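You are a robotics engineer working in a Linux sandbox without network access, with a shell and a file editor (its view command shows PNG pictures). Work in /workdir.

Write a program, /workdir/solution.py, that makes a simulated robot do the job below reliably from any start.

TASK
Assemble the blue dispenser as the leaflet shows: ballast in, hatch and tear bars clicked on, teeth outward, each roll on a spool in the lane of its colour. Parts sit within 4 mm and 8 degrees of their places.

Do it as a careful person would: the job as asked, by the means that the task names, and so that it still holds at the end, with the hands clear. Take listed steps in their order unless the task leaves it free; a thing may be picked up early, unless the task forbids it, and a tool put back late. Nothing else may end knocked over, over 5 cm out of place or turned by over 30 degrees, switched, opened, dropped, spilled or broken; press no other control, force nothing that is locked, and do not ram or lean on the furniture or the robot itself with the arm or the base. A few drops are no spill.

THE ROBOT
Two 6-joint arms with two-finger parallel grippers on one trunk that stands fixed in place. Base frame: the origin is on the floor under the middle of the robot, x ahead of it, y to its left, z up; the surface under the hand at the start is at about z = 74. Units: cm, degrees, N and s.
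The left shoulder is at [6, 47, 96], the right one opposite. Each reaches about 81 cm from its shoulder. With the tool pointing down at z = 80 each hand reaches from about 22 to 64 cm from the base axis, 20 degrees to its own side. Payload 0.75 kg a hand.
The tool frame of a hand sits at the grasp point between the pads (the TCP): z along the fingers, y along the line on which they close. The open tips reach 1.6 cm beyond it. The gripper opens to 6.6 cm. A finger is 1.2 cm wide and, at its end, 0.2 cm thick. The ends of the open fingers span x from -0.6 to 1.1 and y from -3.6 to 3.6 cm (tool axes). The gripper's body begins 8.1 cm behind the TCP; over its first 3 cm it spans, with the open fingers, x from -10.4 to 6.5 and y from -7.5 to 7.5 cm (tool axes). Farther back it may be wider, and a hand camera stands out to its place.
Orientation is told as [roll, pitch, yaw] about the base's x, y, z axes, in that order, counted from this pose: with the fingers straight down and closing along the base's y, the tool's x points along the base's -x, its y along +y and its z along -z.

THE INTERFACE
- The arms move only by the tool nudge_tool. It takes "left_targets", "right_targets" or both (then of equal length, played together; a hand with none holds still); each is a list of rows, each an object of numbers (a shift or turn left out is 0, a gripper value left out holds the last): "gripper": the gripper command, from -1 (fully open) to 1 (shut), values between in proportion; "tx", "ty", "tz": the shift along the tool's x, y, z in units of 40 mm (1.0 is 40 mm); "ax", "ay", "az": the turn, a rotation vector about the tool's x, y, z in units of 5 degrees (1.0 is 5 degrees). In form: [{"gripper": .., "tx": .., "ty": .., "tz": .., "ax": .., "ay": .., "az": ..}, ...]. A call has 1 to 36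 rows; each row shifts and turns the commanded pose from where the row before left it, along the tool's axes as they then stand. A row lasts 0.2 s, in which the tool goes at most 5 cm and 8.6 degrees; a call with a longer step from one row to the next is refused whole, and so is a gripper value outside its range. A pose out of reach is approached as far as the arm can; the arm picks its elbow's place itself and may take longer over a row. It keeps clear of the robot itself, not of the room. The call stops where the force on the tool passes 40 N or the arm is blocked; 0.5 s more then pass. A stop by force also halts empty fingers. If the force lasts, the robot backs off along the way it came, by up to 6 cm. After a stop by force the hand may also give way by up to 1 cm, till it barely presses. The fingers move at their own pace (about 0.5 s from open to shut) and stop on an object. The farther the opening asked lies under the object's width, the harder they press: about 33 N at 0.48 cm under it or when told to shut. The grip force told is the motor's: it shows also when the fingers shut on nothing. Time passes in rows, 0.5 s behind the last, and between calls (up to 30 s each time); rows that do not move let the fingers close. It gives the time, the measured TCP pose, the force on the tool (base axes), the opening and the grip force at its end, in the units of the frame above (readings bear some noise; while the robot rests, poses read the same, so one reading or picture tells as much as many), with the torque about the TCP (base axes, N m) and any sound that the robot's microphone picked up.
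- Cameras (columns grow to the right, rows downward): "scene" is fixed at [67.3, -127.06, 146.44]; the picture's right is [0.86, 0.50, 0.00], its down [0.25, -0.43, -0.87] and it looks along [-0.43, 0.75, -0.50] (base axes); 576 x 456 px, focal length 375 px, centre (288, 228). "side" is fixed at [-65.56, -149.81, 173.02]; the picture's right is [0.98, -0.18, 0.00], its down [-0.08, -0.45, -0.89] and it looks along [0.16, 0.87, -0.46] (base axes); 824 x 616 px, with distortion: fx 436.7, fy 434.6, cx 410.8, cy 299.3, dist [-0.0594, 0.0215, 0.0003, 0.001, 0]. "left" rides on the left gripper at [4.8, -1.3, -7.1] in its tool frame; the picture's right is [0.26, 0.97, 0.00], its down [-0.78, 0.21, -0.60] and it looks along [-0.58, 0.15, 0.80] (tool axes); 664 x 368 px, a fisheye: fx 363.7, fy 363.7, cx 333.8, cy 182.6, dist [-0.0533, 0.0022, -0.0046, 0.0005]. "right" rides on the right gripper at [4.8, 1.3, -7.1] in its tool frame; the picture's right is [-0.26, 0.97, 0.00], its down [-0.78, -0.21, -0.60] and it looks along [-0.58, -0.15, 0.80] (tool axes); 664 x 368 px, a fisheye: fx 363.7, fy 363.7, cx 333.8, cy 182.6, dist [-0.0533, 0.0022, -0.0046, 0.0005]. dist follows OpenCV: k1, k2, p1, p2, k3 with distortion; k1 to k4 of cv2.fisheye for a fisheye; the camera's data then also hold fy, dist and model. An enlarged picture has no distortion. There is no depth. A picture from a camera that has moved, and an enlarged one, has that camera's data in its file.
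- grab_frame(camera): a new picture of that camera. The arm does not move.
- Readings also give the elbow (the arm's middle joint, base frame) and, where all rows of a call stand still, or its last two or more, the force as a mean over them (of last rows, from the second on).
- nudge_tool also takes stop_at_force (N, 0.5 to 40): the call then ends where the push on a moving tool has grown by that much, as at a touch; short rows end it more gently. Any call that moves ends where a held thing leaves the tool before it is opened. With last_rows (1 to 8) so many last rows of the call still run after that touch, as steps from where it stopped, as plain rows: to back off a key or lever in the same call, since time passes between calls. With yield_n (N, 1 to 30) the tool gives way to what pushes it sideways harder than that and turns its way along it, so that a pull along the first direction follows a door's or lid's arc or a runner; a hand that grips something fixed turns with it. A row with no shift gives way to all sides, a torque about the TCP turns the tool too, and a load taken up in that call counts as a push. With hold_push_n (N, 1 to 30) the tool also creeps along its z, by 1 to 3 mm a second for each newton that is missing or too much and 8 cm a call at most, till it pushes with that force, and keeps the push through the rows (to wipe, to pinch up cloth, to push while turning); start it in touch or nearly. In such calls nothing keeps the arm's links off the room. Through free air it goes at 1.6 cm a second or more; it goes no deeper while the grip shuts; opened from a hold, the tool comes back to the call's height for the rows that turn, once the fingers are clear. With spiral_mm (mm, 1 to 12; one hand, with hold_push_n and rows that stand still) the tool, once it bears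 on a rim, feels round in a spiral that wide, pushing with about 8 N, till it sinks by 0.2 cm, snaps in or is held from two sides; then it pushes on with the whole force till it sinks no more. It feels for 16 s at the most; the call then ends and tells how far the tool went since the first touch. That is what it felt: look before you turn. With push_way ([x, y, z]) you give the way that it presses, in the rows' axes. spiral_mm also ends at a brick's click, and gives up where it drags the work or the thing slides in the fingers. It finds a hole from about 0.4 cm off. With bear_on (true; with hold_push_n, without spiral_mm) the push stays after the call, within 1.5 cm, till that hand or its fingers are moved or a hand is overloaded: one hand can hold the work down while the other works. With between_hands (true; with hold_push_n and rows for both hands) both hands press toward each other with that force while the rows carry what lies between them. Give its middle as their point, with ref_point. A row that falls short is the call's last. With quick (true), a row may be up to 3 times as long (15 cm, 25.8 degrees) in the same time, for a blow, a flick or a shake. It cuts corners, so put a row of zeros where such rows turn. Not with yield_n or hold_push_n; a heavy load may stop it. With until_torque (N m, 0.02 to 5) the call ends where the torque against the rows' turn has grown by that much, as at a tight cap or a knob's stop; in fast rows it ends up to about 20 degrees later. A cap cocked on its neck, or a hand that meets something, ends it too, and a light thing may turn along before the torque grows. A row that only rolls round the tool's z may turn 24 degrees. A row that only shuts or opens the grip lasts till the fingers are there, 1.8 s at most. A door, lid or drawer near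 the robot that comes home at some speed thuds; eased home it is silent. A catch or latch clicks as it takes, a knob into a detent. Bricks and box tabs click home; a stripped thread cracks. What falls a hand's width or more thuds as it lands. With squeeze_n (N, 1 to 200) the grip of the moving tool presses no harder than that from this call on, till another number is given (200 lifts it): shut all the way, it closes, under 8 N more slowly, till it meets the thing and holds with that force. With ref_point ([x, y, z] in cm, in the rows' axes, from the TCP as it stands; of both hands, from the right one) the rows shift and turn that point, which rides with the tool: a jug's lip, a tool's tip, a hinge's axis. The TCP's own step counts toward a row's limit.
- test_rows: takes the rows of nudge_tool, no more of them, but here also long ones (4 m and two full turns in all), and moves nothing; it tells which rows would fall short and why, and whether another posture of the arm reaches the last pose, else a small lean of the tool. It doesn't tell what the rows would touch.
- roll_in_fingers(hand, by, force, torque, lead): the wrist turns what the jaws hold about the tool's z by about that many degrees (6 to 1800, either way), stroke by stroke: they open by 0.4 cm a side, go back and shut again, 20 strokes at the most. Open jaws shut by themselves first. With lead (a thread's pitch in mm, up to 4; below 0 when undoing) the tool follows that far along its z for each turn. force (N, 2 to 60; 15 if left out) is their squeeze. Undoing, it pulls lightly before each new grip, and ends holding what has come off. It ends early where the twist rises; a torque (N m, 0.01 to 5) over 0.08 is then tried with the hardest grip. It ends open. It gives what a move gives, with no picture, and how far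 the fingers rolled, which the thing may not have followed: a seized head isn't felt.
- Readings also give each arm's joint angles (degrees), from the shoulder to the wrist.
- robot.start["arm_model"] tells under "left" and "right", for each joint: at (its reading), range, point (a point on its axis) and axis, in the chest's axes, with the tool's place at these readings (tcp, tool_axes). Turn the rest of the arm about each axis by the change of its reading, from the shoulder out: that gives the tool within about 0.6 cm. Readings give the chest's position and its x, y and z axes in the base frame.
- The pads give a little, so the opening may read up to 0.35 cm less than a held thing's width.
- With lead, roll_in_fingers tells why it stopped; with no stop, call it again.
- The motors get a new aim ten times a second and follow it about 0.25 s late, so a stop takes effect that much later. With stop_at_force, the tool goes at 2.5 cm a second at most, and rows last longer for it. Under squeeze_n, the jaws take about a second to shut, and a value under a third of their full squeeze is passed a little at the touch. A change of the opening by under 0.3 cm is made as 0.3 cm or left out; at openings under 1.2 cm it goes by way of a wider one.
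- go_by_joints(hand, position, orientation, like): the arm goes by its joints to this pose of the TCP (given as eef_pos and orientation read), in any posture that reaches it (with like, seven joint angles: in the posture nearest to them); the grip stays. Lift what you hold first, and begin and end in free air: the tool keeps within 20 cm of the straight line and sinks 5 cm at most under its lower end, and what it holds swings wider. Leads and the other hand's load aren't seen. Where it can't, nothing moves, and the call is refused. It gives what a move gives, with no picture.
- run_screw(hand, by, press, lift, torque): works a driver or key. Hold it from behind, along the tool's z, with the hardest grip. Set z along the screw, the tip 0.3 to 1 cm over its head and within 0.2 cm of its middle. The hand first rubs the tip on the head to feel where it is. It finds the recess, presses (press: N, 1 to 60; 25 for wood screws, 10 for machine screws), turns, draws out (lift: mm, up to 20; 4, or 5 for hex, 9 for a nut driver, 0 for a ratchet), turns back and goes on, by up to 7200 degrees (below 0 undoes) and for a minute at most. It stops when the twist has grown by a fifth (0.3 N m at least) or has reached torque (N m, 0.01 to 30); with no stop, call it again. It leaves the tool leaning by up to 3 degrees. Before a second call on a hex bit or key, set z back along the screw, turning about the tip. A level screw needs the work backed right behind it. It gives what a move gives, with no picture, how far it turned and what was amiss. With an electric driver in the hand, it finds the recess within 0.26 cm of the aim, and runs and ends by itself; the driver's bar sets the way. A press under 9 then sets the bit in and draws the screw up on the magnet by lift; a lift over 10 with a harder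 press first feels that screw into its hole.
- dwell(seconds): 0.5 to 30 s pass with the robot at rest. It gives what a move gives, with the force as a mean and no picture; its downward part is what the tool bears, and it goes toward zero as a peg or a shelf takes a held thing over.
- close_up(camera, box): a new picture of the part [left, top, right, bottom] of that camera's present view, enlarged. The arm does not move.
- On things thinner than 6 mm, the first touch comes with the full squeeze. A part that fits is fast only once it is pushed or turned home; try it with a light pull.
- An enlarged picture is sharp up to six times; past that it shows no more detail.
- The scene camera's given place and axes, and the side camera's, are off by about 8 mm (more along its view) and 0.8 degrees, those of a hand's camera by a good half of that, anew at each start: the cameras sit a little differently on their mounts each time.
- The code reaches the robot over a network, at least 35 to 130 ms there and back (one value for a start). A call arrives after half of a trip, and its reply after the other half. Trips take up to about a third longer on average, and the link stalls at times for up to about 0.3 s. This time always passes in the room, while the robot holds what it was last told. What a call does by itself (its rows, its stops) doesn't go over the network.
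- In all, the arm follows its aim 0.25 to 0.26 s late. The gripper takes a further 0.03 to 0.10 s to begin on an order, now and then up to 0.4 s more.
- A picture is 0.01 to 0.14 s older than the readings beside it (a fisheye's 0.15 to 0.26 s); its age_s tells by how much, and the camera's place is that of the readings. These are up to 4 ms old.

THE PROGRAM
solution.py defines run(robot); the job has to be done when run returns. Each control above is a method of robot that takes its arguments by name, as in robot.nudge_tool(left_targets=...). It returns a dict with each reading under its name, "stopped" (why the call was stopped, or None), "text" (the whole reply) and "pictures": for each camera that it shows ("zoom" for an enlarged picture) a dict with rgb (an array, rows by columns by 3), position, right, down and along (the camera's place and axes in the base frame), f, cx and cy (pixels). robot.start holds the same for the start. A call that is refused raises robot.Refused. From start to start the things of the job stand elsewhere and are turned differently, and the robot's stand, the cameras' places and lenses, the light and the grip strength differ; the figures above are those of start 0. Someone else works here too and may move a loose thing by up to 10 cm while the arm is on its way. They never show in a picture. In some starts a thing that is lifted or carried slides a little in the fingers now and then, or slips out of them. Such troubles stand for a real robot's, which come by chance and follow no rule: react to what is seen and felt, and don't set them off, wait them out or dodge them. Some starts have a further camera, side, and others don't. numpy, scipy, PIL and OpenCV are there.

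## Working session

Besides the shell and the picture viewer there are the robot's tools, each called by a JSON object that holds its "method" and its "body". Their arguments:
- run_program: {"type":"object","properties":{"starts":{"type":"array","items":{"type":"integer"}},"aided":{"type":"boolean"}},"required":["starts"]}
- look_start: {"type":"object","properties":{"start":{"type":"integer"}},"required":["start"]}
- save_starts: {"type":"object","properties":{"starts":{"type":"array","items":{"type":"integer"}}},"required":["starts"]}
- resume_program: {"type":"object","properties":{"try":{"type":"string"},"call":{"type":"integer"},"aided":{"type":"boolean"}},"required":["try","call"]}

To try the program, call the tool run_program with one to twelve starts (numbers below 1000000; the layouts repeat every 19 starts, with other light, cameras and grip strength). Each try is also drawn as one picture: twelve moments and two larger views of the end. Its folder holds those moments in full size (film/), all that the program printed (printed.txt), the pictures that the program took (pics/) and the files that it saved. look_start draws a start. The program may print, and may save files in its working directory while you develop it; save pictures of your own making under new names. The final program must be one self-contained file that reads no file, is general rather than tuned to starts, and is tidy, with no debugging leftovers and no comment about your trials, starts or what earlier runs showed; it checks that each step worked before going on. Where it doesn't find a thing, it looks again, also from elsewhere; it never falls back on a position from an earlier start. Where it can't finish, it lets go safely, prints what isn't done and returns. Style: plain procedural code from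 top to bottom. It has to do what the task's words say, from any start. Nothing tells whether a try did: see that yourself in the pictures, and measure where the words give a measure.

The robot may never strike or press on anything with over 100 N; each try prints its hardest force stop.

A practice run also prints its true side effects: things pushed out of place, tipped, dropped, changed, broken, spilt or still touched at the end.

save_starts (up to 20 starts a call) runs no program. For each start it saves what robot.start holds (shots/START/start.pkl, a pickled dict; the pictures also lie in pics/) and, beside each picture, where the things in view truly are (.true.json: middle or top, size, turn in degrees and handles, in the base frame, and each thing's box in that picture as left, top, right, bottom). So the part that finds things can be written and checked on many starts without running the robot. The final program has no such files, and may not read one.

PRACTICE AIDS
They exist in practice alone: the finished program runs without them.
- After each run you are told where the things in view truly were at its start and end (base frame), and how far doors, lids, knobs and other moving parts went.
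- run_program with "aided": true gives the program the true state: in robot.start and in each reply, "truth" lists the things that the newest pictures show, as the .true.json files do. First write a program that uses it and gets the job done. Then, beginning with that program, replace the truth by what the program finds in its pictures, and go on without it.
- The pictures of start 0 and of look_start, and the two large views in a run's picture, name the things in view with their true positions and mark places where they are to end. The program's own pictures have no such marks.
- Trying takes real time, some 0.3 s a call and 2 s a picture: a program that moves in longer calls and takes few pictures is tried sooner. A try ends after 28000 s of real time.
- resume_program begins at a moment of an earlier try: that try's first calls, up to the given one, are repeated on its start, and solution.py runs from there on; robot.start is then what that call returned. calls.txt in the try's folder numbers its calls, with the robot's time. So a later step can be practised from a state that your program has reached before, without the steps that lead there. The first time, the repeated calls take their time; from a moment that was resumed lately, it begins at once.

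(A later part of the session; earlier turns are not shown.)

```bash
cd /workdir && cat lay.py mont.py && python3 lay.py && cat solution.py | tail -60
```

```text
import json,glob,pickle,sys
def truth(s):
    T={}
    for f in glob.glob(f'shots/{s}/pics/*.true.json'):
        for t in json.load(open(f))['things']:
            T[(t['name'],tuple(t['centre']))]=t
    return sorted(T.values(),key=lambda t:t['name'])
if __name__=='__main__':
  for s in range(19):
    d=pickle.load(open(f'shots/{s}/start.pkl','rb'))
    print('==',s,d['left_eef_pos'],d['right_eef_pos'],d['chest position'],d['chest axes'][0],list(d['pictures']), d['pictures']['scene']['position'],d['pictures']['scene']['f'], d['pictures']['right']['f'],d['pictures']['right']['rgb'].shape)
    for t in truth(s):
        print('  ',t['name'][:22].ljust(22),t['centre'],t['size'],t['yaw'],t['tilt'], {k:v for k,v in t.items() if k not in('name','centre','size','yaw','tilt','box','foot_top_z')} or '')
import sys,cv2,numpy as np,os
def mont(files,out,cols=2,size=664,flip=False,gamma=1.0):
    ims=[]
    for f in files:
        a=cv2.imread(f) if isinstance(f,str) else f
        if flip: a=a[::-1,::-1]
        s=size/max(a.shape[:2]); a=cv2.resize(a,None,fx=s,fy=s,interpolation=cv2.INTER_AREA if s<1 else cv2.INTER_CUBIC)
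        if gamma!=1: a=(255*(a/255.)**gamma).astype(np.uint8)
        a=a.copy()
        if isinstance(f,str): cv2.putText(a,os.path.basename(f)[:-4],(4,16),0,0.5,(0,255,255),1)
        ims.append(a)
    H=max(a.shape[0] for a in ims)
    ims=[np.pad(a,((0,H-a.shape[0]),(0,size-a.shape[1]),(0,0))) for a in ims]
    while len(ims)%cols: ims.append(ims[0]*0)
    cv2.imwrite(out,np.vstack([np.hstack(ims[i:i+cols]) for i in range(0,len(ims),cols)]))
if __name__=='__main__':
    import argparse,glob
    p=argparse.ArgumentParser();p.add_argument('dir');p.add_argument('ids',nargs='*');p.add_argument('-o',default='v/a.png');p.add_argument('-c',type=int,default=2);p.add_argument('-s',type=int,default=664);p.add_argument('-f',action='store_true');p.add_argument('-g',type=float,default=1.)
    a=p.parse_args()
    d=a.dir if os.path.isdir(a.dir) and not a.dir.isdigit() else glob.glob(f'runs/{int(a.dir):03d}_*')[0]
    fs=[]
    for i in a.ids:
        fs+=sorted(glob.glob(f'{d}/pics/{int(i):03d}_*.png')) if i.isdigit() else sorted(glob.glob(f'{d}/{i}'))
    mont(fs,a.o,a.c,a.s,a.f,a.g)
== 0 [36.46, 29.03, 109.54] [35.27, -3.4, 100.75] [0.01, -0.01, 96.01] [1.0, -0.0005, 0.0] ['scene', 'right', 'left', 'side'] [  67.3  -127.06  146.44] 374.8 363.7 (368, 664, 3)
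   axle spool             [38.3, 17.6, 76.7] [7.5, 7.5, 4.4] 97.0 0 
   axle spool             [50.8, 33.2, 76.2] [7.5, 7.5, 4.4] -39.0 0 
   axle spool             [58.1, 19.9, 76.7] [7.5, 7.5, 4.4] 97.0 0 
   black ballast hatch    [65.8, -18.3, 74.9] [10.8, 3.8, 1.8] 50.0 0 
   blue dispenser body    [48.7, 1.8, 78.6] [17.8, 21.5, 9.3] -71.0 0 
   cream stay tape roll   [70.6, -33.5, 75.5] [10.8, 10.8, 3.0] 12.0 0 
   iron ballast weight    [56.1, -29.0, 75.0] [9.8, 2.8, 2.1] 65.0 0 
   purple stay tape roll  [65.6, 34.3, 75.5] [10.8, 10.8, 3.0] -18.0 0 
   red stay tape roll     [30.3, 27.9, 75.5] [10.8, 10.8, 3.0] 93.0 0 
   spool board            [48.2, 18.8, 74.6] [7.2, 28.0, 1.2] -83.0 0 
   steel tear bar         [37.4, -25.6, 74.5] [3.4, 2.0, 1.1] 122.0 0 
   steel tear bar         [41.0, -14.9, 74.5] [3.4, 2.0, 1.1] 68.0 0 
   steel tear bar         [55.4, -17.6, 74.5] [3.4, 2.0, 1.1] 159.0 0 
== 1 [38.91, 15.25, 97.51] [33.76, -10.43, 97.54] [0.01, 0.0, 96.0] [1.0, -0.0004, 0.0] ['scene', 'right', 'left', 'side'] [  23.21 -131.48  139.7 ] 357.4 363.7 (368, 664, 3)
   axle spool             [32.7, 3.2, 76.2] [7.5, 7.5, 4.4] -172.0 0 
   axle spool             [55.6, 23.0, 76.2] [7.5, 7.5, 4.4] 55.0 0 
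   axle spool             [59.0, 11.5, 76.7] [7.5, 7.5, 4.4] 80.0 0 
   black ballast hatch    [31.0, -38.7, 74.9] [10.8, 3.8, 1.8] -51.0 0 
   blue dispenser body    [52.6, -4.6, 78.6] [17.8, 21.5, 9.3] -119.0 0 
   cream stay tape roll   [49.4, -38.4, 75.5] [10.8, 10.8, 3.0] -5.0 0 
   iron ballast weight    [53.0, -23.8, 75.0] [9.8, 2.8, 2.1] 34.0 0 
   purple stay tape roll  [71.2, 22.4, 75.5] [10.8, 10.8, 3.0] 4.0 0 
   red stay tape roll     [37.2, 28.4, 75.5] [10.8, 10.8, 3.0] 44.0 0 
   spool board            [49.1, 13.2, 74.6] [7.2, 28.0, 1.2] -100.0 0 
   steel tear bar         [27.2, -10.5, 74.5] [3.4, 2.0, 1.1] 9.0 0 
   steel tear bar         [60.3, -34.3, 74.5] [3.4, 2.0, 1.1] -85.0 0 
   steel tear bar         [41.0, -20.8, 74.5] [3.4, 2.0, 1.1] -143.0 0 
== 2 [36.72, 20.07, 104.29] [26.83, -11.15, 106.54] [0.01, 0.01, 96.0] [1.0, 0.0, 0.0] ['scene', 'right', 'left', 'side'] [ 68.93 -90.18 190.15] 380.3 363.7 (368, 664, 3)
   axle spool             [45.2, 15.3, 76.7] [7.5, 7.5, 4.4] 89.0 0 
   axle spool             [55.2, 15.0, 76.7] [7.5, 7.5, 4.4] 89.0 0 
   axle spool             [65.2, 14.8, 76.7] [7.5, 7.5, 4.4] 89.0 0 
   black ballast hatch    [41.0, -22.1, 74.9] [10.8, 3.8, 1.8] 101.0 0 
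   blue dispenser body    [50.1, -2.2, 78.6] [17.8, 21.5, 9.3] -97.0 0 
   cream stay tape roll   [73.4, -35.3, 75.5] [10.8, 10.8, 3.0] -127.0 0 
   iron ballast weight    [59.1, -20.6, 75.0] [9.8, 2.8, 2.1] -99.0 0 
   purple stay tape roll  [56.6, 27.5, 75.5] [10.8, 10.8, 3.0] 81.0 0 
   red stay tape roll     [40.2, 29.2, 75.5] [10.8, 10.8, 3.0] 120.0 0 
   spool board            [55.2, 15.0, 74.6] [7.2, 28.0, 1.2] -91.0 0 
   steel tear bar         [50.2, -18.9, 74.5] [3.4, 2.0, 1.1] 128.0 0 
   steel tear bar         [52.0, -31.3, 74.5] [3.4, 2.0, 1.1] 127.0 0 
   steel tear bar         [48.1, -43.7, 74.5] [3.4, 2.0, 1.1] 169.0 0 
== 3 [32.21, 14.69, 103.94] [26.13, -12.69, 108.4] [-0.0, -0.01, 96.0] [1.0, 0.0, 0.0] ['scene', 'right', 'left', 'side'] [  68.49 -128.03  149.54] 356.1 363.7 (368, 664, 3)
   axle spool             [36.9, 5.8, 76.7] [7.5, 7.5, 4.4] 101.0 0 
   axle spool             [46.8, 7.7, 76.7] [7.5, 7.5, 4.4] 101.0 0 
   axle spool             [56.6, 9.5, 76.7] [7.5, 7.5, 4.4] 101.0 0 
   black ballast hatch    [61.1, -49.5, 74.9] [10.8, 3.8, 1.8] 165.0 0 
   blue dispenser body    [47.0, -9.1, 78.6] [17.8, 21.5, 9.3] -78.0 0 
   cream stay tape roll   [51.2, -31.1, 75.5] [10.8, 10.8, 3.0] -36.0 0 
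   iron ballast weight    [31.6, -11.7, 75.0] [9.8, 2.8, 2.1] 83.0 0 
   purple stay tape roll  [55.9, 21.9, 75.5] [10.8, 10.8, 3.0] 83.0 0 
   red stay tape roll     [31.2, 18.3, 75.5] [10.8, 10.8, 3.0] 97.0 0 
   spool board            [46.8, 7.7, 74.6] [7.2, 28.0, 1.2] -79.0 0 
   steel tear bar         [40.0, -34.3, 74.5] [3.4, 2.0, 1.1] -16.0 0 
   steel tear bar         [62.9, -24.5, 74.5] [3.4, 2.0, 1.1] 172.0 0 
   steel tear bar         [33.9, -28.5, 74.5] [3.4, 2.0, 1.1] -79.0 0 
== 4 [37.39, 18.78, 99.75] [32.77, -13.47, 100.21] [-0.01, -0.01, 95.98] [1.0, 0.0, 0.0] ['scene', 'right', 'left', 'side'] [  7.59 232.37 160.46] 450.3 363.7 (368, 664, 3)
   axle spool             [43.5, 17.7, 76.7] [7.5, 7.5, 4.4] 80.0 0 
   axle spool             [34.3, 9.2, 76.2] [7.5, 7.5, 4.4] -98.0 0 
   axle spool             [63.3, 14.4, 76.7] [7.5, 7.5, 4.4] 80.0 0 
   black ballast hatch    [65.5, -9.6, 74.9] [10.8, 3.8, 1.8] 79.0 0 
   blue dispenser body    [50.7, -0.3, 78.6] [17.8, 21.5, 9.3] -99.0 0 
   cream stay tape roll   [52.8, -31.3, 75.5] [10.8, 10.8, 3.0] -24.0 0 
   iron ballast weight    [37.2, -29.5, 75.0] [9.8, 2.8, 2.1] 133.0 0 
   purple stay tape roll  [62.9, 26.4, 75.5] [10.8, 10.8, 3.0] 176.0 0 
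   red stay tape roll     [40.7, 31.1, 75.5] [10.8, 10.8, 3.0] -6.0 0 
   spool board            [53.4, 16.1, 74.6] [7.2, 28.0, 1.2] -100.0 0 
   steel tear bar         [37.3, -18.9, 74.5] [3.4, 2.0, 1.1] 110.0 0 
   steel tear bar         [30.6, -17.7, 74.5] [3.4, 2.0, 1.1] 82.0 0 
   steel tear bar         [38.1, -12.2, 74.5] [3.4, 2.0, 1.1] -110.0 0 
== 5 [35.37, 2.11, 99.87] [35.05, -22.74, 105.37] [0.0, 0.0, 95.99] [1.0, -0.0001, 0.0] ['scene', 'right', 'left', 'side'] [  86.86 -126.09  136.03] 390.7 363.7 (368, 664, 3)
   axle spool             [36.9, -4.2, 76.7] [7.5, 7.5, 4.4] 95.0 0 
   axle spool             [46.9, -3.3, 76.7] [7.5, 7.5, 4.4] 95.0 0 
   axle spool             [56.9, -2.5, 76.7] [7.5, 7.5, 4.4] 95.0 0 
   black ballast hatch    [51.7, -55.1, 74.9] [10.8, 3.8, 1.8] -10.0 0 
   blue dispenser body    [52.4, -20.2, 78.6] [17.8, 21.5, 9.3] 104.0 0 
   cream stay tape roll   [70.8, -42.8, 75.5] [10.8, 10.8, 3.0] -68.0 0 
   iron ballast weight    [68.1, -60.6, 75.0] [9.8, 2.8, 2.1] -19.0 0 
   purple stay tape roll  [55.6, 11.2, 75.5] [10.8, 10.8, 3.0] 8.0 0 
   red stay tape roll     [33.4, 7.8, 75.5] [10.8, 10.8, 3.0] 179.0 0 
   spool board            [46.9, -3.3, 74.6] [7.2, 28.0, 1.2] -85.0 0 
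   steel tear bar         [60.3, -40.8, 74.5] [3.4, 2.0, 1.1] -45.0 0 
   steel tear bar         [68.6, -31.1, 74.5] [3.4, 2.0, 1.1] -69.0 0 
   steel tear bar         [54.6, -36.4, 74.5] [3.4, 2.0, 1.1] -172.0 0 
== 6 [26.53, 11.88, 106.64] [31.16, -16.86, 108.53] [0.01, -0.02, 96.0] [1.0, -0.0001, 0.0] ['scene', 'right', 'left', 'side'] [107.16 -91.97 146.71] 403.1 363.7 (368, 664, 3)
   axle spool             [38.1, 5.2, 76.7] [7.5, 7.5, 4.4] 98.0 0 
   axle spool             [48.0, 6.6, 76.7] [7.5, 7.5, 4.4] 98.0 0 
   axle spool             [58.4, 24.5, 76.2] [7.5, 7.5, 4.4] -21.0 0 
   black ballast hatch    [59.2, -29.8, 74.9] [10.8, 3.8, 1.8] 4.0 0 
   blue dispenser body    [56.8, -13.8, 78.6] [17.8, 21.5, 9.3] -66.0 0 
   cream stay tape roll   [73.5, -39.4, 75.5] [10.8, 10.8, 3.0] 164.0 0 
   iron ballast weight    [40.9, -29.7, 75.0] [9.8, 2.8, 2.1] 47.0 0 
   purple stay tape roll  [46.0, 19.0, 75.5] [10.8, 10.8, 3.0] 11.0 0 
   red stay tape roll     [32.4, 17.1, 75.5] [10.8, 10.8, 3.0] -157.0 0 
   spool board            [48.0, 6.6, 74.6] [7.2, 28.0, 1.2] -82.0 0 
   steel tear bar         [52.6, -40.9, 74.5] [3.4, 2.0, 1.1] -131.0 0 
   steel tear bar         [39.8, -12.9, 74.5] [3.4, 2.0, 1.1] 47.0 0 
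   steel tear bar         [56.7, -49.4, 74.5] [3.4, 2.0, 1.1] 131.0 0 
== 7 [34.94, 22.96, 103.52] [34.16, -9.42, 101.52] [0.01, -0.01, 96.01] [1.0, 0.0, 0.0] ['scene', 'right', 'left', 'side'] [  63.93 -112.03  155.95] 378.2 363.7 (368, 664, 3)
   axle spool             [34.7, -3.5, 76.2] [7.5, 7.5, 4.4] -179.0 0 
   axle spool             [41.9, 20.3, 76.7] [7.5, 7.5, 4.4] 98.0 0 
   axle spool             [51.8, 21.6, 76.7] [7.5, 7.5, 4.4] 98.0 0 
   black ballast hatch    [55.9, -18.4, 74.9] [10.8, 3.8, 1.8] -149.0 0 
   blue dispenser body    [53.1, 4.9, 78.6] [17.8, 21.5, 9.3] -88.0 0 
   cream stay tape roll   [62.8, -37.0, 75.5] [10.8, 10.8, 3.0] -34.0 0 
   iron ballast weight    [44.5, -20.4, 75.0] [9.8, 2.8, 2.1] 99.0 0 
   purple stay tape roll  [56.8, 33.8, 75.5] [10.8, 10.8, 3.0] -177.0 0 
   red stay tape roll     [37.7, 34.3, 75.5] [10.8, 10.8, 3.0] -28.0 0 
   spool board            [41.9, 20.3, 74.6] [7.2, 28.0, 1.2] -82.0 0 
   steel tear bar         [53.9, -10.8, 74.5] [3.4, 2.0, 1.1] 103.0 0 
   steel tear bar         [48.0, -8.8, 74.5] [3.4, 2.0, 1.1] -142.0 0 
   steel tear bar         [31.6, -15.2, 74.5] [3.4, 2.0, 1.1] 72.0 0 
== 8 [28.32, 6.36, 105.99] [39.66, -24.89, 102.14] [0.0, 0.01, 96.0] [1.0, 0.0, 0.0] ['scene', 'right', 'left', 'side'] [  34.56 -128.29  138.42] 408.0 363.7 (368, 664, 3)
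   axle spool             [35.1, 11.9, 76.7] [7.5, 7.5, 4.4] 73.0 0 
   axle spool             [44.7, 9.0, 76.7] [7.5, 7.5, 4.4] 73.0 0 
   axle spool             [54.2, 6.0, 76.7] [7.5, 7.5, 4.4] 73.0 0 
   black ballast hatch    [32.7, -37.3, 74.9] [10.8, 3.8, 1.8] -98.0 0 
   blue dispenser body    [38.7, -7.8, 78.6] [17.8, 21.5, 9.3] -100.0 0 
   cream stay tape roll   [50.8, -47.5, 75.5] [10.8, 10.8, 3.0] -94.0 0 
   dispenser leaflet      [70.8, -14.4, 87.3] [42.0, 19.3, 26.5] -101.0 0 
   iron ballast weight    [50.1, -31.1, 75.0] [9.8, 2.8, 2.1] 23.0 0 
   purple stay tape roll  [70.2, 19.6, 75.5] [10.8, 10.8, 3.0] 145.0 0 
   red stay tape roll     [43.1, 23.8, 75.5] [10.8, 10.8, 3.0] 127.0 0 
   spool board            [44.7, 9.0, 74.6] [7.2, 28.0, 1.2] -107.0 0 
   steel tear bar         [52.6, -16.1, 74.5] [3.4, 2.0, 1.1] 93.0 0 
   steel tear bar         [39.7, -41.7, 74.5] [3.4, 2.0, 1.1] 85.0 0 
   steel tear bar         [36.3, -25.0, 74.5] [3.4, 2.0, 1.1] -138.0 0 
== 9 [34.4, 23.92, 107.67] [34.18, -9.35, 104.51] [-0.0, 0.02, 95.99] [1.0, 0.0, 0.0] ['scene', 'right', 'left', 'side'] [  63.54 -120.21  149.14] 362.1 363.7 (368, 664, 3)
   axle spool             [28.9, 14.5, 76.7] [7.5, 7.5, 4.4] 93.0 0 
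   axle spool             [38.9, 15.1, 76.7] [7.5, 7.5, 4.4] 93.0 0 
   axle spool             [48.9, 15.7, 76.7] [7.5, 7.5, 4.4] 93.0 0 
   black ballast hatch    [48.6, -19.7, 74.9] [10.8, 3.8, 1.8] 105.0 0 
   blue dispenser body    [42.9, -0.1, 78.6] [17.8, 21.5, 9.3] -83.0 0 
   cream stay tape roll   [51.9, -40.3, 75.5] [10.8, 10.8, 3.0] 179.0 0 
   iron ballast weight    [34.5, -32.2, 75.0] [9.8, 2.8, 2.1] -164.0 0 
   purple stay tape roll  [55.8, 32.3, 75.5] [10.8, 10.8, 3.0] 149.0 0 
   red stay tape roll     [29.7, 26.0, 75.5] [10.8, 10.8, 3.0] -84.0 0 
   spool board            [38.9, 15.1, 74.6] [7.2, 28.0, 1.2] -87.0 0 
   steel tear bar         [60.6, -16.8, 74.5] [3.4, 2.0, 1.1] 140.0 0 
   steel tear bar         [59.7, -7.8, 74.5] [3.4, 2.0, 1.1] -27.0 0 
   steel tear bar         [41.8, -23.7, 74.5] [3.4, 2.0, 1.1] 71.0 0 
== 10 [33.62, 11.16, 101.89] [33.64, -10.93, 99.79] [-0.0, -0.0, 96.0] [1.0, -0.0002, 0.0] ['scene', 'right', 'left', 'side'] [ 13.24 137.81 142.03] 290.8 363.7 (368, 664, 3)
   axle spool             [32.9, 19.5, 76.7] [7.5, 7.5, 4.4] 88.0 0 
   axle spool             [31.4, 4.6, 76.2] [7.5, 7.5, 4.4] 117.0 0 
   axle spool             [52.9, 19.0, 76.7] [7.5, 7.5, 4.4] 88.0 0 
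   black ballast hatch    [36.2, -13.0, 74.9] [10.8, 3.8, 1.8] 9.0 0 
   blue dispenser body    [53.5, 0.6, 78.6] [17.8, 21.5, 9.3] 4.0 0 
   cream stay tape roll   [54.7, -34.8, 75.5] [10.8, 10.8, 3.0] -169.0 0 
   iron ballast weight    [35.1, -23.4, 75.0] [9.8, 2.8, 2.1] -86.0 0 
   purple stay tape roll  [50.8, 30.8, 75.5] [10.8, 10.8, 3.0] -87.0 0 
   red stay tape roll     [35.7, 34.2, 75.5] [10.8, 10.8, 3.0] 121.0 0 
   spool board            [42.9, 19.2, 74.6] [7.2, 28.0, 1.2] -92.0 0 
   steel tear bar         [45.9, -16.4, 74.5] [3.4, 2.0, 1.1] 89.0 0 
   steel tear bar         [33.8, -39.0, 74.5] [3.4, 2.0, 1.1] -71.0 0 
   steel tear bar         [27.8, -26.8, 74.5] [3.4, 2.0, 1.1] -1.0 0 
== 11 [31.84, 15.42, 103.37] [38.58, -16.12, 97.54] [0.0, 0.0, 96.01] [1.0, 0.0, 0.0] ['scene', 'right', 'left', 'side'] [-23.94 152.25 144.23] 304.2 363.7 (368, 664, 3)
   axle spool             [38.5, 10.7, 76.7] [7.5, 7.5, 4.4] 86.0 0 
   axle spool             [48.5, 10.0, 76.7] [7.5, 7.5, 4.4] 86.0 0 
   axle spool             [61.9, -9.0, 76.2] [7.5, 7.5, 4.4] -109.0 0 
   black ballast hatch    [60.8, -21.5, 74.9] [10.8, 3.8, 1.8] -29.0 0 
   blue dispenser body    [42.4, -6.0, 78.6] [17.8, 21.5, 9.3] 87.0 0 
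   cream stay tape roll   [66.2, -42.6, 75.5] [10.8, 10.8, 3.0] -10.0 0 
   iron ballast weight    [39.6, -30.0, 75.0] [9.8, 2.8, 2.1] -14.0 0 
   purple stay tape roll  [55.0, 23.5, 75.5] [10.8, 10.8, 3.0] 113.0 0 
   red stay tape roll     [37.7, 27.7, 75.5] [10.8, 10.8, 3.0] -72.0 0 
   spool board            [48.5, 10.0, 74.6] [7.2, 28.0, 1.2] -94.0 0 
   steel tear bar         [34.9, -37.5, 74.5] [3.4, 2.0, 1.1] 139.0 0 
   steel tear bar         [34.6, -23.8, 74.5] [3.4, 2.0, 1.1] -50.0 0 
   steel tear bar         [50.0, -26.0, 74.5] [3.4, 2.0, 1.1] 40.0 0 
== 12 [34.91, 5.63, 97.29] [36.19, -21.03, 105.63] [-0.0, 0.01, 96.02] [1.0, -0.0003, 0.0] ['scene', 'right', 'left', 'side'] [ 20.15 141.66 123.05] 298.3 363.7 (368, 664, 3)
   axle spool             [38.1, 3.0, 76.7] [7.5, 7.5, 4.4] 101.0 0 
   axle spool             [34.8, -31.1, 76.2] [7.5, 7.5, 4.4] -89.0 0 
   axle spool             [57.7, 6.9, 76.7] [7.5, 7.5, 4.4] 101.0 0 
   black ballast hatch    [68.9, -19.0, 74.9] [10.8, 3.8, 1.8] 71.0 0 
   blue dispenser body    [49.9, -14.9, 78.6] [17.8, 21.5, 9.3] -101.0 0 
   cream stay tape roll   [64.9, -47.4, 75.5] [10.8, 10.8, 3.0] -23.0 0 
   iron ballast weight    [50.1, -34.7, 75.0] [9.8, 2.8, 2.1] -15.0 0 
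   purple stay tape roll  [66.3, 21.9, 75.5] [10.8, 10.8, 3.0] 53.0 0 
   red stay tape roll     [45.0, 19.4, 75.5] [10.8, 10.8, 3.0] -7.0 0 
   spool board            [47.9, 5.0, 74.6] [7.2, 28.0, 1.2] -79.0 0 
   steel tear bar         [47.4, -41.6, 74.5] [3.4, 2.0, 1.1] -50.0 0 
   steel tear bar         [32.2, -4.5, 74.5] [3.4, 2.0, 1.1] 19.0 0 
   steel tear bar         [33.9, -52.1, 74.5] [3.4, 2.0, 1.1] -159.0 0 
== 13 [33.21, 12.34, 102.93] [33.55, -11.27, 100.38] [-0.0, 0.01, 95.99] [1.0, 0.0, 0.0] ['scene', 'right', 'left', 'side'] [ 39.12 149.68 156.43] 304.9 363.7 (368, 664, 3)
   axle spool             [41.8, 18.0, 76.7] [7.5, 7.5, 4.4] 83.0 0 
   axle spool             [51.7, 16.7, 76.7] [7.5, 7.5, 4.4] 83.0 0 
   axle spool             [61.6, 15.4, 76.7] [7.5, 7.5, 4.4] 83.0 0 
   black ballast hatch    [39.1, -19.3, 74.9] [10.8, 3.8, 1.8] -51.0 0 
   blue dispenser body    [47.5, -0.7, 78.6] [17.8, 21.5, 9.3] -11.0 0 
   cream stay tape roll   [54.0, -32.4, 75.5] [10.8, 10.8, 3.0] 77.0 0 
   iron ballast weight    [33.4, -6.4, 75.0] [9.8, 2.8, 2.1] 76.0 0 
   purple stay tape roll  [67.1, 29.1, 75.5] [10.8, 10.8, 3.0] -161.0 0 
   red stay tape roll     [50.1, 30.4, 75.5] [10.8, 10.8, 3.0] -107.0 0 
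   spool board            [51.7, 16.7, 74.6] [7.2, 28.0, 1.2] -97.0 0 
   steel tear bar         [44.8, -35.9, 74.5] [3.4, 2.0, 1.1] -97.0 0 
   steel tear bar         [64.5, -34.7, 74.5] [3.4, 2.0, 1.1] -51.0 0 
   steel tear bar         [62.5, -42.5, 74.5] [3.4, 2.0, 1.1] 93.0 0 
== 14 [34.98, 23.0, 100.18] [34.58, -7.53, 102.27] [0.01, 0.0, 95.99] [1.0, 0.0, 0.0] ['scene', 'right', 'left', 'side'] [ -6.97 146.2  136.24] 278.2 363.7 (368, 664, 3)
   axle spool             [37.8, 24.9, 76.7] [7.5, 7.5, 4.4] 91.0 0 
   axle spool             [47.8, 25.2, 76.7] [7.5, 7.5, 4.4] 91.0 0 
   axle spool             [57.8, 25.4, 76.7] [7.5, 7.5, 4.4] 91.0 0 
   black ballast hatch    [28.1, 6.8, 74.9] [10.8, 3.8, 1.8] -75.0 0 
   blue dispenser body    [52.4, 7.1, 78.6] [17.8, 21.5, 9.3] -66.0 0 
   cream stay tape roll   [51.9, -26.5, 75.5] [10.8, 10.8, 3.0] -59.0 0 
   iron ballast weight    [38.4, -13.5, 75.0] [9.8, 2.8, 2.1] -157.0 0 
   purple stay tape roll  [41.7, 37.8, 75.5] [10.8, 10.8, 3.0] -85.0 0 
   red stay tape roll     [26.8, 36.9, 75.5] [10.8, 10.8, 3.0] -139.0 0 
   spool board            [47.8, 25.2, 74.6] [7.2, 28.0, 1.2] -89.0 0 
   steel tear bar         [35.9, 1.3, 74.5] [3.4, 2.0, 1.1] -79.0 0 
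   steel tear bar         [65.2, -21.7, 74.5] [3.4, 2.0, 1.1] -164.0 0 
   steel tear bar         [35.0, -21.0, 74.5] [3.4, 2.0, 1.1] 13.0 0 
== 15 [34.48, 8.04, 97.41] [35.06, -22.81, 101.28] [-0.01, -0.01, 95.99] [1.0, 0.0003, 0.0] ['scene', 'right', 'left', 'side'] [  57.67 -136.8   125.08] 368.6 363.7 (368, 664, 3)
   axle spool             [52.0, 20.3, 76.2] [7.5, 7.5, 4.4] 5.0 0 
   axle spool             [49.2, 6.3, 76.7] [7.5, 7.5, 4.4] 89.0 0 
   axle spool             [59.2, 6.1, 76.7] [7.5, 7.5, 4.4] 89.0 0 
   black ballast hatch    [58.8, -11.3, 74.9] [10.8, 3.8, 1.8] -25.0 0 
   blue dispenser body    [42.1, -10.0, 78.6] [17.8, 21.5, 9.3] 176.0 0 
   cream stay tape roll   [65.8, -39.1, 75.5] [10.8, 10.8, 3.0] 20.0 0 
   iron ballast weight    [48.5, -53.4, 75.0] [9.8, 2.8, 2.1] 86.0 0 
   purple stay tape roll  [67.3, 23.3, 75.5] [10.8, 10.8, 3.0] 44.0 0 
   red stay tape roll     [37.9, 21.9, 75.5] [10.8, 10.8, 3.0] 18.0 0 
   spool board            [49.2, 6.3, 74.6] [7.2, 28.0, 1.2] -91.0 0 
   steel tear bar         [52.4, -30.5, 74.5] [3.4, 2.0, 1.1] -133.0 0 
   steel tear bar         [35.1, -25.6, 74.5] [3.4, 2.0, 1.1] 142.0 0 
   steel tear bar         [43.5, -44.4, 74.5] [3.4, 2.0, 1.1] 175.0 0 
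== 16 [37.82, 17.9, 97.47] [32.72, -13.62, 105.12] [-0.01, 0.01, 95.99] [1.0, -0.0001, 0.0] ['scene', 'right', 'left', 'side'] [ 22.12 154.94 127.65] 278.3 363.7 (368, 664, 3)
   axle spool             [37.9, 13.4, 76.7] [7.5, 7.5, 4.4] 76.0 0 
   axle spool             [47.6, 11.1, 76.7] [7.5, 7.5, 4.4] 76.0 0 
   axle spool             [57.3, 8.7, 76.7] [7.5, 7.5, 4.4] 76.0 0 
   black ballast hatch    [46.9, -22.3, 74.9] [10.8, 3.8, 1.8] -33.0 0 
   blue dispenser body    [42.3, -4.4, 78.6] [17.8, 21.5, 9.3] -103.0 0 
   cream stay tape roll   [61.4, -29.6, 75.5] [10.8, 10.8, 3.0] -78.0 0 
   iron ballast weight    [31.0, -23.2, 75.0] [9.8, 2.8, 2.1] 75.0 0 
   purple stay tape roll  [64.5, 23.2, 75.5] [10.8, 10.8, 3.0] -81.0 0 
   red stay tape roll     [38.8, 28.1, 75.5] [10.8, 10.8, 3.0] 159.0 0 
   spool board            [47.6, 11.1, 74.6] [7.2, 28.0, 1.2] -104.0 0 
   steel tear bar         [35.6, -35.4, 74.5] [3.4, 2.0, 1.1] -147.0 0 
   steel tear bar         [41.8, -29.5, 74.5] [3.4, 2.0, 1.1] -166.0 0 
   steel tear bar         [28.3, -38.8, 74.5] [3.4, 2.0, 1.1] -173.0 0 
== 17 [32.86, 13.21, 100.16] [26.98, -10.67, 107.74] [0.02, 0.01, 95.99] [1.0, 0.0, 0.0] ['scene', 'right', 'left', 'side'] [  47.82 -126.17  147.36] 369.8 363.7 (368, 664, 3)
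   axle spool             [34.3, 14.1, 76.7] [7.5, 7.5, 4.4] 90.0 0 
   axle spool             [44.3, 14.2, 76.7] [7.5, 7.5, 4.4] 90.0 0 
   axle spool             [54.3, 14.2, 76.7] [7.5, 7.5, 4.4] 90.0 0 
   black ballast hatch    [63.8, 7.0, 74.9] [10.8, 3.8, 1.8] -115.0 0 
   blue dispenser body    [44.4, -8.2, 78.6] [17.8, 21.5, 9.3] 67.0 0 
   cream stay tape roll   [34.6, -39.5, 75.5] [10.8, 10.8, 3.0] 87.0 0 
   iron ballast weight    [69.4, -28.9, 75.0] [9.8, 2.8, 2.1] -36.0 0 
   purple stay tape roll  [60.9, 27.6, 75.5] [10.8, 10.8, 3.0] 112.0 0 
   red stay tape roll     [42.4, 29.7, 75.5] [10.8, 10.8, 3.0] -128.0 0 
   spool board            [44.3, 14.2, 74.6] [7.2, 28.0, 1.2] -90.0 0 
   steel tear bar         [39.1, -25.7, 74.5] [3.4, 2.0, 1.1] 39.0 0 
   steel tear bar         [52.3, -33.4, 74.5] [3.4, 2.0, 1.1] 162.0 0 
   steel tear bar         [44.2, -39.8, 74.5] [3.4, 2.0, 1.1] -169.0 0 
== 18 [32.52, 14.02, 99.54] [33.26, -12.23, 101.85] [-0.01, -0.0, 96.01] [1.0, 0.0, 0.0] ['scene', 'right', 'left', 'side'] [-90.49 212.25 184.35] 463.6 363.7 (368, 664, 3)
   axle spool             [36.4, 20.0, 76.7] [7.5, 7.5, 4.4] 87.0 0 
   axle spool             [46.4, 19.5, 76.7] [7.5, 7.5, 4.4] 87.0 0 
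   axle spool             [56.4, 19.0, 76.7] [7.5, 7.5, 4.4] 87.0 0 
   black ballast hatch    [56.4, -15.9, 74.9] [10.8, 3.8, 1.8] -148.0 0 
   blue dispenser body    [41.9, 2.3, 78.6] [17.8, 21.5, 9.3] -99.0 0 
   cream stay tape roll   [54.5, -30.5, 75.5] [10.8, 10.8, 3.0] -63.0 0 
   iron ballast weight    [26.4, -22.9, 75.0] [9.8, 2.8, 2.1] -70.0 0 
   purple stay tape roll  [62.3, 33.4, 75.5] [10.8, 10.8, 3.0] -39.0 0 
   red stay tape roll     [34.2, 33.2, 75.5] [10.8, 10.8, 3.0] -58.0 0 
   spool board            [46.4, 19.5, 74.6] [7.2, 28.0, 1.2] -93.0 0 
   steel tear bar         [29.7, -11.9, 74.5] [3.4, 2.0, 1.1] 96.0 0 
   steel tear bar         [33.8, -38.1, 74.5] [3.4, 2.0, 1.1] 82.0 0 
   steel tear bar         [35.4, -26.8, 74.5] [3.4, 2.0, 1.1] 106.0 0 
    qa,qb=ik(h,A),ik(h,B)
    for n in range(1,200):
        Ts=[fk(h,qa+(qb-qa)*i/n) for i in range(n+1)]
        if all(np.linalg.norm(a[:3,3]-b[:3,3])<step and np.degrees(Rot.from_matrix(a[:3,:3].T@b[:3,:3]).magnitude())<turn for a,b in zip(Ts,Ts[1:])): return Ts[1:]
def reach(h,T,m=2):
    q=ik(h,T)
    return q is not None and np.all(q>LO+m) and np.all(q<HI-m) and q[2]>20
def go(h,T,grip=None,joint=True,**kw):
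    if not reach(h,T): print('UNREACHABLE',h,T[:3,3],oof(T[:3,:3]),ik(h,T)); return None
    Ts=jline(h,S['cmd'][h],T) if joint else line(S['cmd'][h],T)
    for i in range(0,len(Ts),35): r=play(h,Ts[i:i+35]+[Ts[i:i+35][-1]],grip,**kw)
    return r
def handcam(h):
    T=poseT(S['r'],h)@S['mount'][h];c=dict(S['robot'].start['pictures'][h])
    c.update(position=T[:3,3],right=T[:3,0],down=T[:3,1],along=T[:3,2]);return c
def zoom(h,P,half,tag=''):
    c=handcam(h) if h in SH else S['robot'].start['pictures'][h]
    u,v=project(c,P)[0];H,W=c['rgb'].shape[:2]
    u=np.clip(u,half,W-half);v=np.clip(v,half,H-half)
    box=[int(u-half),int(v-half),int(u+half),int(v+half)]
    z=S['robot'].close_up(camera=h,box=box)
    LOG.append(dict(kind='pic',h=h,tag=tag,cam=z['pictures']['zoom'],box=box,cmd=dict(S['cmd']),r={k:v for k,v in S['r'].items() if k!='pictures'},truth=z.get('truth')))
    return z
def grab(h,tag=''):
    z=S['robot'].grab_frame(camera=h)
    LOG.append(dict(kind='pic',h=h,tag=tag,cam=z['pictures'][h],box=None,cmd=dict(S['cmd']),r={k:v for k,v in S['r'].items() if k!='pictures'},truth=z.get('truth')))
    return z
def lookpose(h,P,dist,o,uv=(0,-0.1)):
    R=Rof(o);Rc=R@S['mount'][h][:3,:3];d=Rc@np.array([uv[0],uv[1],1]);d/=np.linalg.norm(d)
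    return mkT(np.array(P)-dist*d-R@S['mount'][h][:3,3],R)
def run(robot):
    init(robot)
    B=[t for t in robot.start['truth'] if 'body' in t['name']][0]
    P=np.array(B['centre']);LOG.append(dict(kind='truth',things=robot.start['truth']))
    rng=np.random.default_rng(1)
    for h,o in (('right','left'),('left','right')):
        sg=1 if h=='right' else -1
        go(o,mkT([30,35*sg,100],Rof([0,0,0])))
        c=[]
        while len(c)<14:
            yaw=rng.uniform(-90,190);ta=rng.uniform(-180,180);tilt=rng.uniform(0,50)
            R=rot('z',ta)@rot('y',tilt)@rot('z',-ta)@rot('z',yaw*sg)
            T=lookpose(h,P,rng.uniform(23,34),oof(R@R0))
            if not reach(h,T,6): continue
            q=ik(h,T);pts=np.array([[0,0,2,1],[-11,0,-9,1],[0,8,-8,1],[0,-8,-8,1],[7,0,-8,1]])@T.T
            if pts[:,2].min()<88 or pts[:,0].min()<24 or pts[:,0].max()>60 or q[4]<15 or abs(q[3])>100: continue
            c.append((q[5],T))
        for _,T in sorted(c,key=lambda a:a[0]):
            cur=S['cmd'][h]
            if min(t[2,3] for t in jline(h,cur,T))<87: continue
            r=go(h,T)
            if r['stopped']: print(r['stopped'])
            zoom(h,P,170,'body')
        go(h,mkT([35,-25*sg,98],Rof([0,0,0])))
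    if abs(P[0]-42.9)<.2:
        go('left',mkT([32,16,92],rot('z',-90)@rot('y',-53)@R0))
        for yaw in (0,90,135):
            go('right',mkT([34,-14,86],Rof([0,0,yaw])),grip=6.6 if yaw else 3)
            zoom('left',[34,-14,95],150,'gripper')
    savelog()
```

View /workdir/start0/pics/000_scene.png

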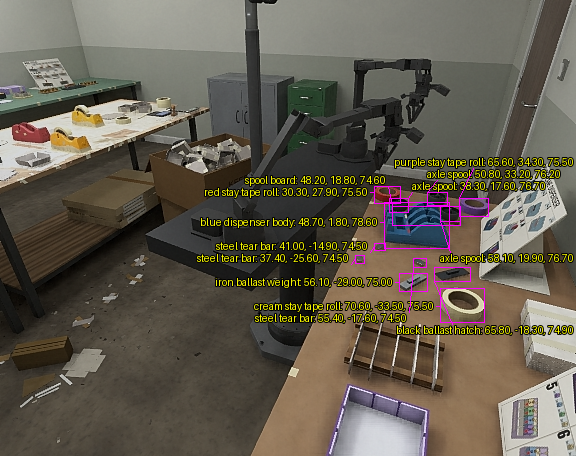

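```bash
cd /workdir && ls runs runs/004_start0/pics && cat runs/004_start0/printed.txt | head -50
```

```text
runs:
002_start1
003_start0
004_start0
005_start0
006_start18
007_start9
008_start11
008_start16
008_start8
008_start9

runs/004_start0/pics:
000_left.json
000_left.png
000_right.json
000_right.png
000_scene.json
000_scene.png
000_side.json
000_side.png
006_left.json
006_left.png
007_zoom.json
007_zoom.png
008_zoom.json
008_zoom.png
009_zoom.json
009_zoom.png
012_zoom.json
012_zoom.png
015_zoom.json
015_zoom.png
017_zoom.json
017_zoom.png
020_zoom.json
020_zoom.png
021_zoom.json
021_zoom.png
025_zoom.json
025_zoom.png
030_zoom.json
030_zoom.png
034_zoom.json
034_zoom.png
037_zoom.json
037_zoom.png
038_zoom.json
038_zoom.png
039_zoom.json
039_zoom.png
040_zoom.json
040_zoom.png
GO right [38, -25, 100] [0, 0, 0] -> [38.06, -24.78, 99.27] [-0.1, 0.8, -0.1] [12.1, 9.5, 3.6] None
GO right [38, -25, 100] [0, 0, 0] -> [37.96, -25.06, 99.84] [0.2, 0.5, 0.0] [8.1, 7.8, -0.8] None
GO left [50, 10, 105] [0, -20, 0] -> [49.91, 10.11, 105.23] [-0.3, -19.9, -0.2] [-18.0, 18.3, -11.1] None
GO left [50, 10, 105] [0, -20, 0] -> [50.12, 9.97, 104.91] [0.4, -19.9, 0.0] [-18.6, 19.3, -10.5] None
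left [83, 5, 88] [141, 99, 341, 299] 2.82 times; it has an f, cx and cy of its own
left [83, -5, 88] [67, 82, 267, 282] 2.28 times; it has an f, cx and cy of its own
left [78, 5, 80] [157, 25, 357, 225] 2.78 times; it has an f, cx and cy of its own
GO left [45, 4, 100] [0, 15, 0] -> [49.32, 9.11, 104.07] [0.4, -14.8, 0.6] [-10.7, 10.6, -4.7] None
GO left [45, 4, 100] [0, 15, 0] -> [49.14, 9.02, 103.96] [0.5, -14.2, 0.3] [-6.7, 8.6, -1.0] None
left [48.7, 1.8, 78] [119, 0, 419, 69] 1.73 times; it has an f, cx and cy of its own
GO left [33, 4, 95] [0, 0, 0] -> [33.25, 4.06, 93.33] [1.4, 0.7, -0.4] [12.1, -19.0, 1.3] None
GO left [33, 4, 95] [0, 0, 0] -> [32.88, 4.01, 94.75] [0.3, 0.1, 0.2] [5.3, -6.4, -3.7] None
left [48.7, 1.8, 78] [109, 51, 409, 351] 1.70 times; it has an f, cx and cy of its own
left [42, 0, 78] [149, 29, 349, 229] 2.75 times; it has an f, cx and cy of its own
GO left [35, 22, 92] [0, 0, 0] -> [34.67, 21.66, 92.55] [-0.9, 0.2, 0.1] [10.6, -9.1, 0.1] None
GO left [35, 22, 92] [0, 0, 0] -> [34.98, 22.05, 92.48] [-1.0, -0.3, 0.0] [5.9, -5.7, 0.9] None
left [38.3, 17.6, 76.7] [190, 0, 330, 129] 3.94 times; it has an f, cx and cy of its own
left [48.3, 18.6, 76.7] [182, 110, 322, 250] 4.31 times; it has an f, cx and cy of its own
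GO left [45, 33, 88] [0, 0, 0] -> [44.68, 32.92, 88.48] [-0.2, -0.1, -0.2] [-12.1, 4.8, 0.4] None
GO left [45, 33, 88] [0, 0, 0] -> [45.14, 33.05, 87.97] [-0.2, -0.1, -0.1] [-11.9, 3.4, 1.0] None
left [50.8, 33.2, 76.7] [242, 68, 382, 208] 4.47 times; it has an f, cx and cy of its own
GO left [35, 30, 100] [0, 0, 0] -> [35.45, 29.97, 98.98] [0.6, 0.5, 0.3] [5.8, -2.8, -2.3] None
GO left [35, 30, 100] [0, 0, 0] -> [34.88, 30.09, 100.04] [0.2, 0.1, 0.2] [4.4, -1.6, -4.5] None
GO right [34, -25.6, 84] [0, 0, 0] -> [34.6, -25.58, 85.62] [0.9, -1.7, -0.2] [3.0, 2.0, 5.4] None
GO right [34, -25.6, 84] [0, 0, 0] -> [33.97, -25.62, 83.83] [0.0, -0.4, 0.2] [3.4, 0.9, 4.2] None
right [37.4, -25.6, 74.5] [301, 68, 401, 168] 6.25 times; it has an f, cx and cy of its own
GO right [36, -15, 84] [0, 0, 0] -> [35.67, -15.44, 83.45] [-0.2, 0.5, 0.4] [-9.5, -9.5, 0.3] None
GO right [36, -15, 84] [0, 0, 0] -> [36.01, -14.84, 84.03] [-0.3, 0.2, -0.2] [-9.9, -11.2, 0.2] None
right [41, -14.9, 74.5] [308, 94, 408, 194] 6.40 times; it has an f, cx and cy of its own
GO right [50, -29, 86] [0, 0, 0] -> [49.63, -28.57, 85.74] [0.2, 0.2, -0.2] [-15.5, -6.3, -0.4] None
GO right [50, -29, 86] [0, 0, 0] -> [50.04, -29.09, 86.03] [0.2, 0.2, -0.2] [-15.7, -5.1, -1.1] None
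right [56.1, -29, 75] [262, 46, 462, 246] 3.01 times; it has an f, cx and cy of its own
scene [48.7, 1.8, 78] [379, 184, 459, 264] 5.70 times; it has an f, cx and cy of its own
scene [56, -22, 75] [382, 230, 462, 310] 5.70 times; it has an f, cx and cy of its own
side [48.7, 1.8, 78] [559, 272, 639, 352] 7.51 times; it has an f, cx and cy of its own
```

```bash
cd /workdir && python3 mont.py 4 7 8 20 21 25 30 34 37 39 -o v/a.png -c 3 -s 600 -g 0.7
```

```text
(no output)
```

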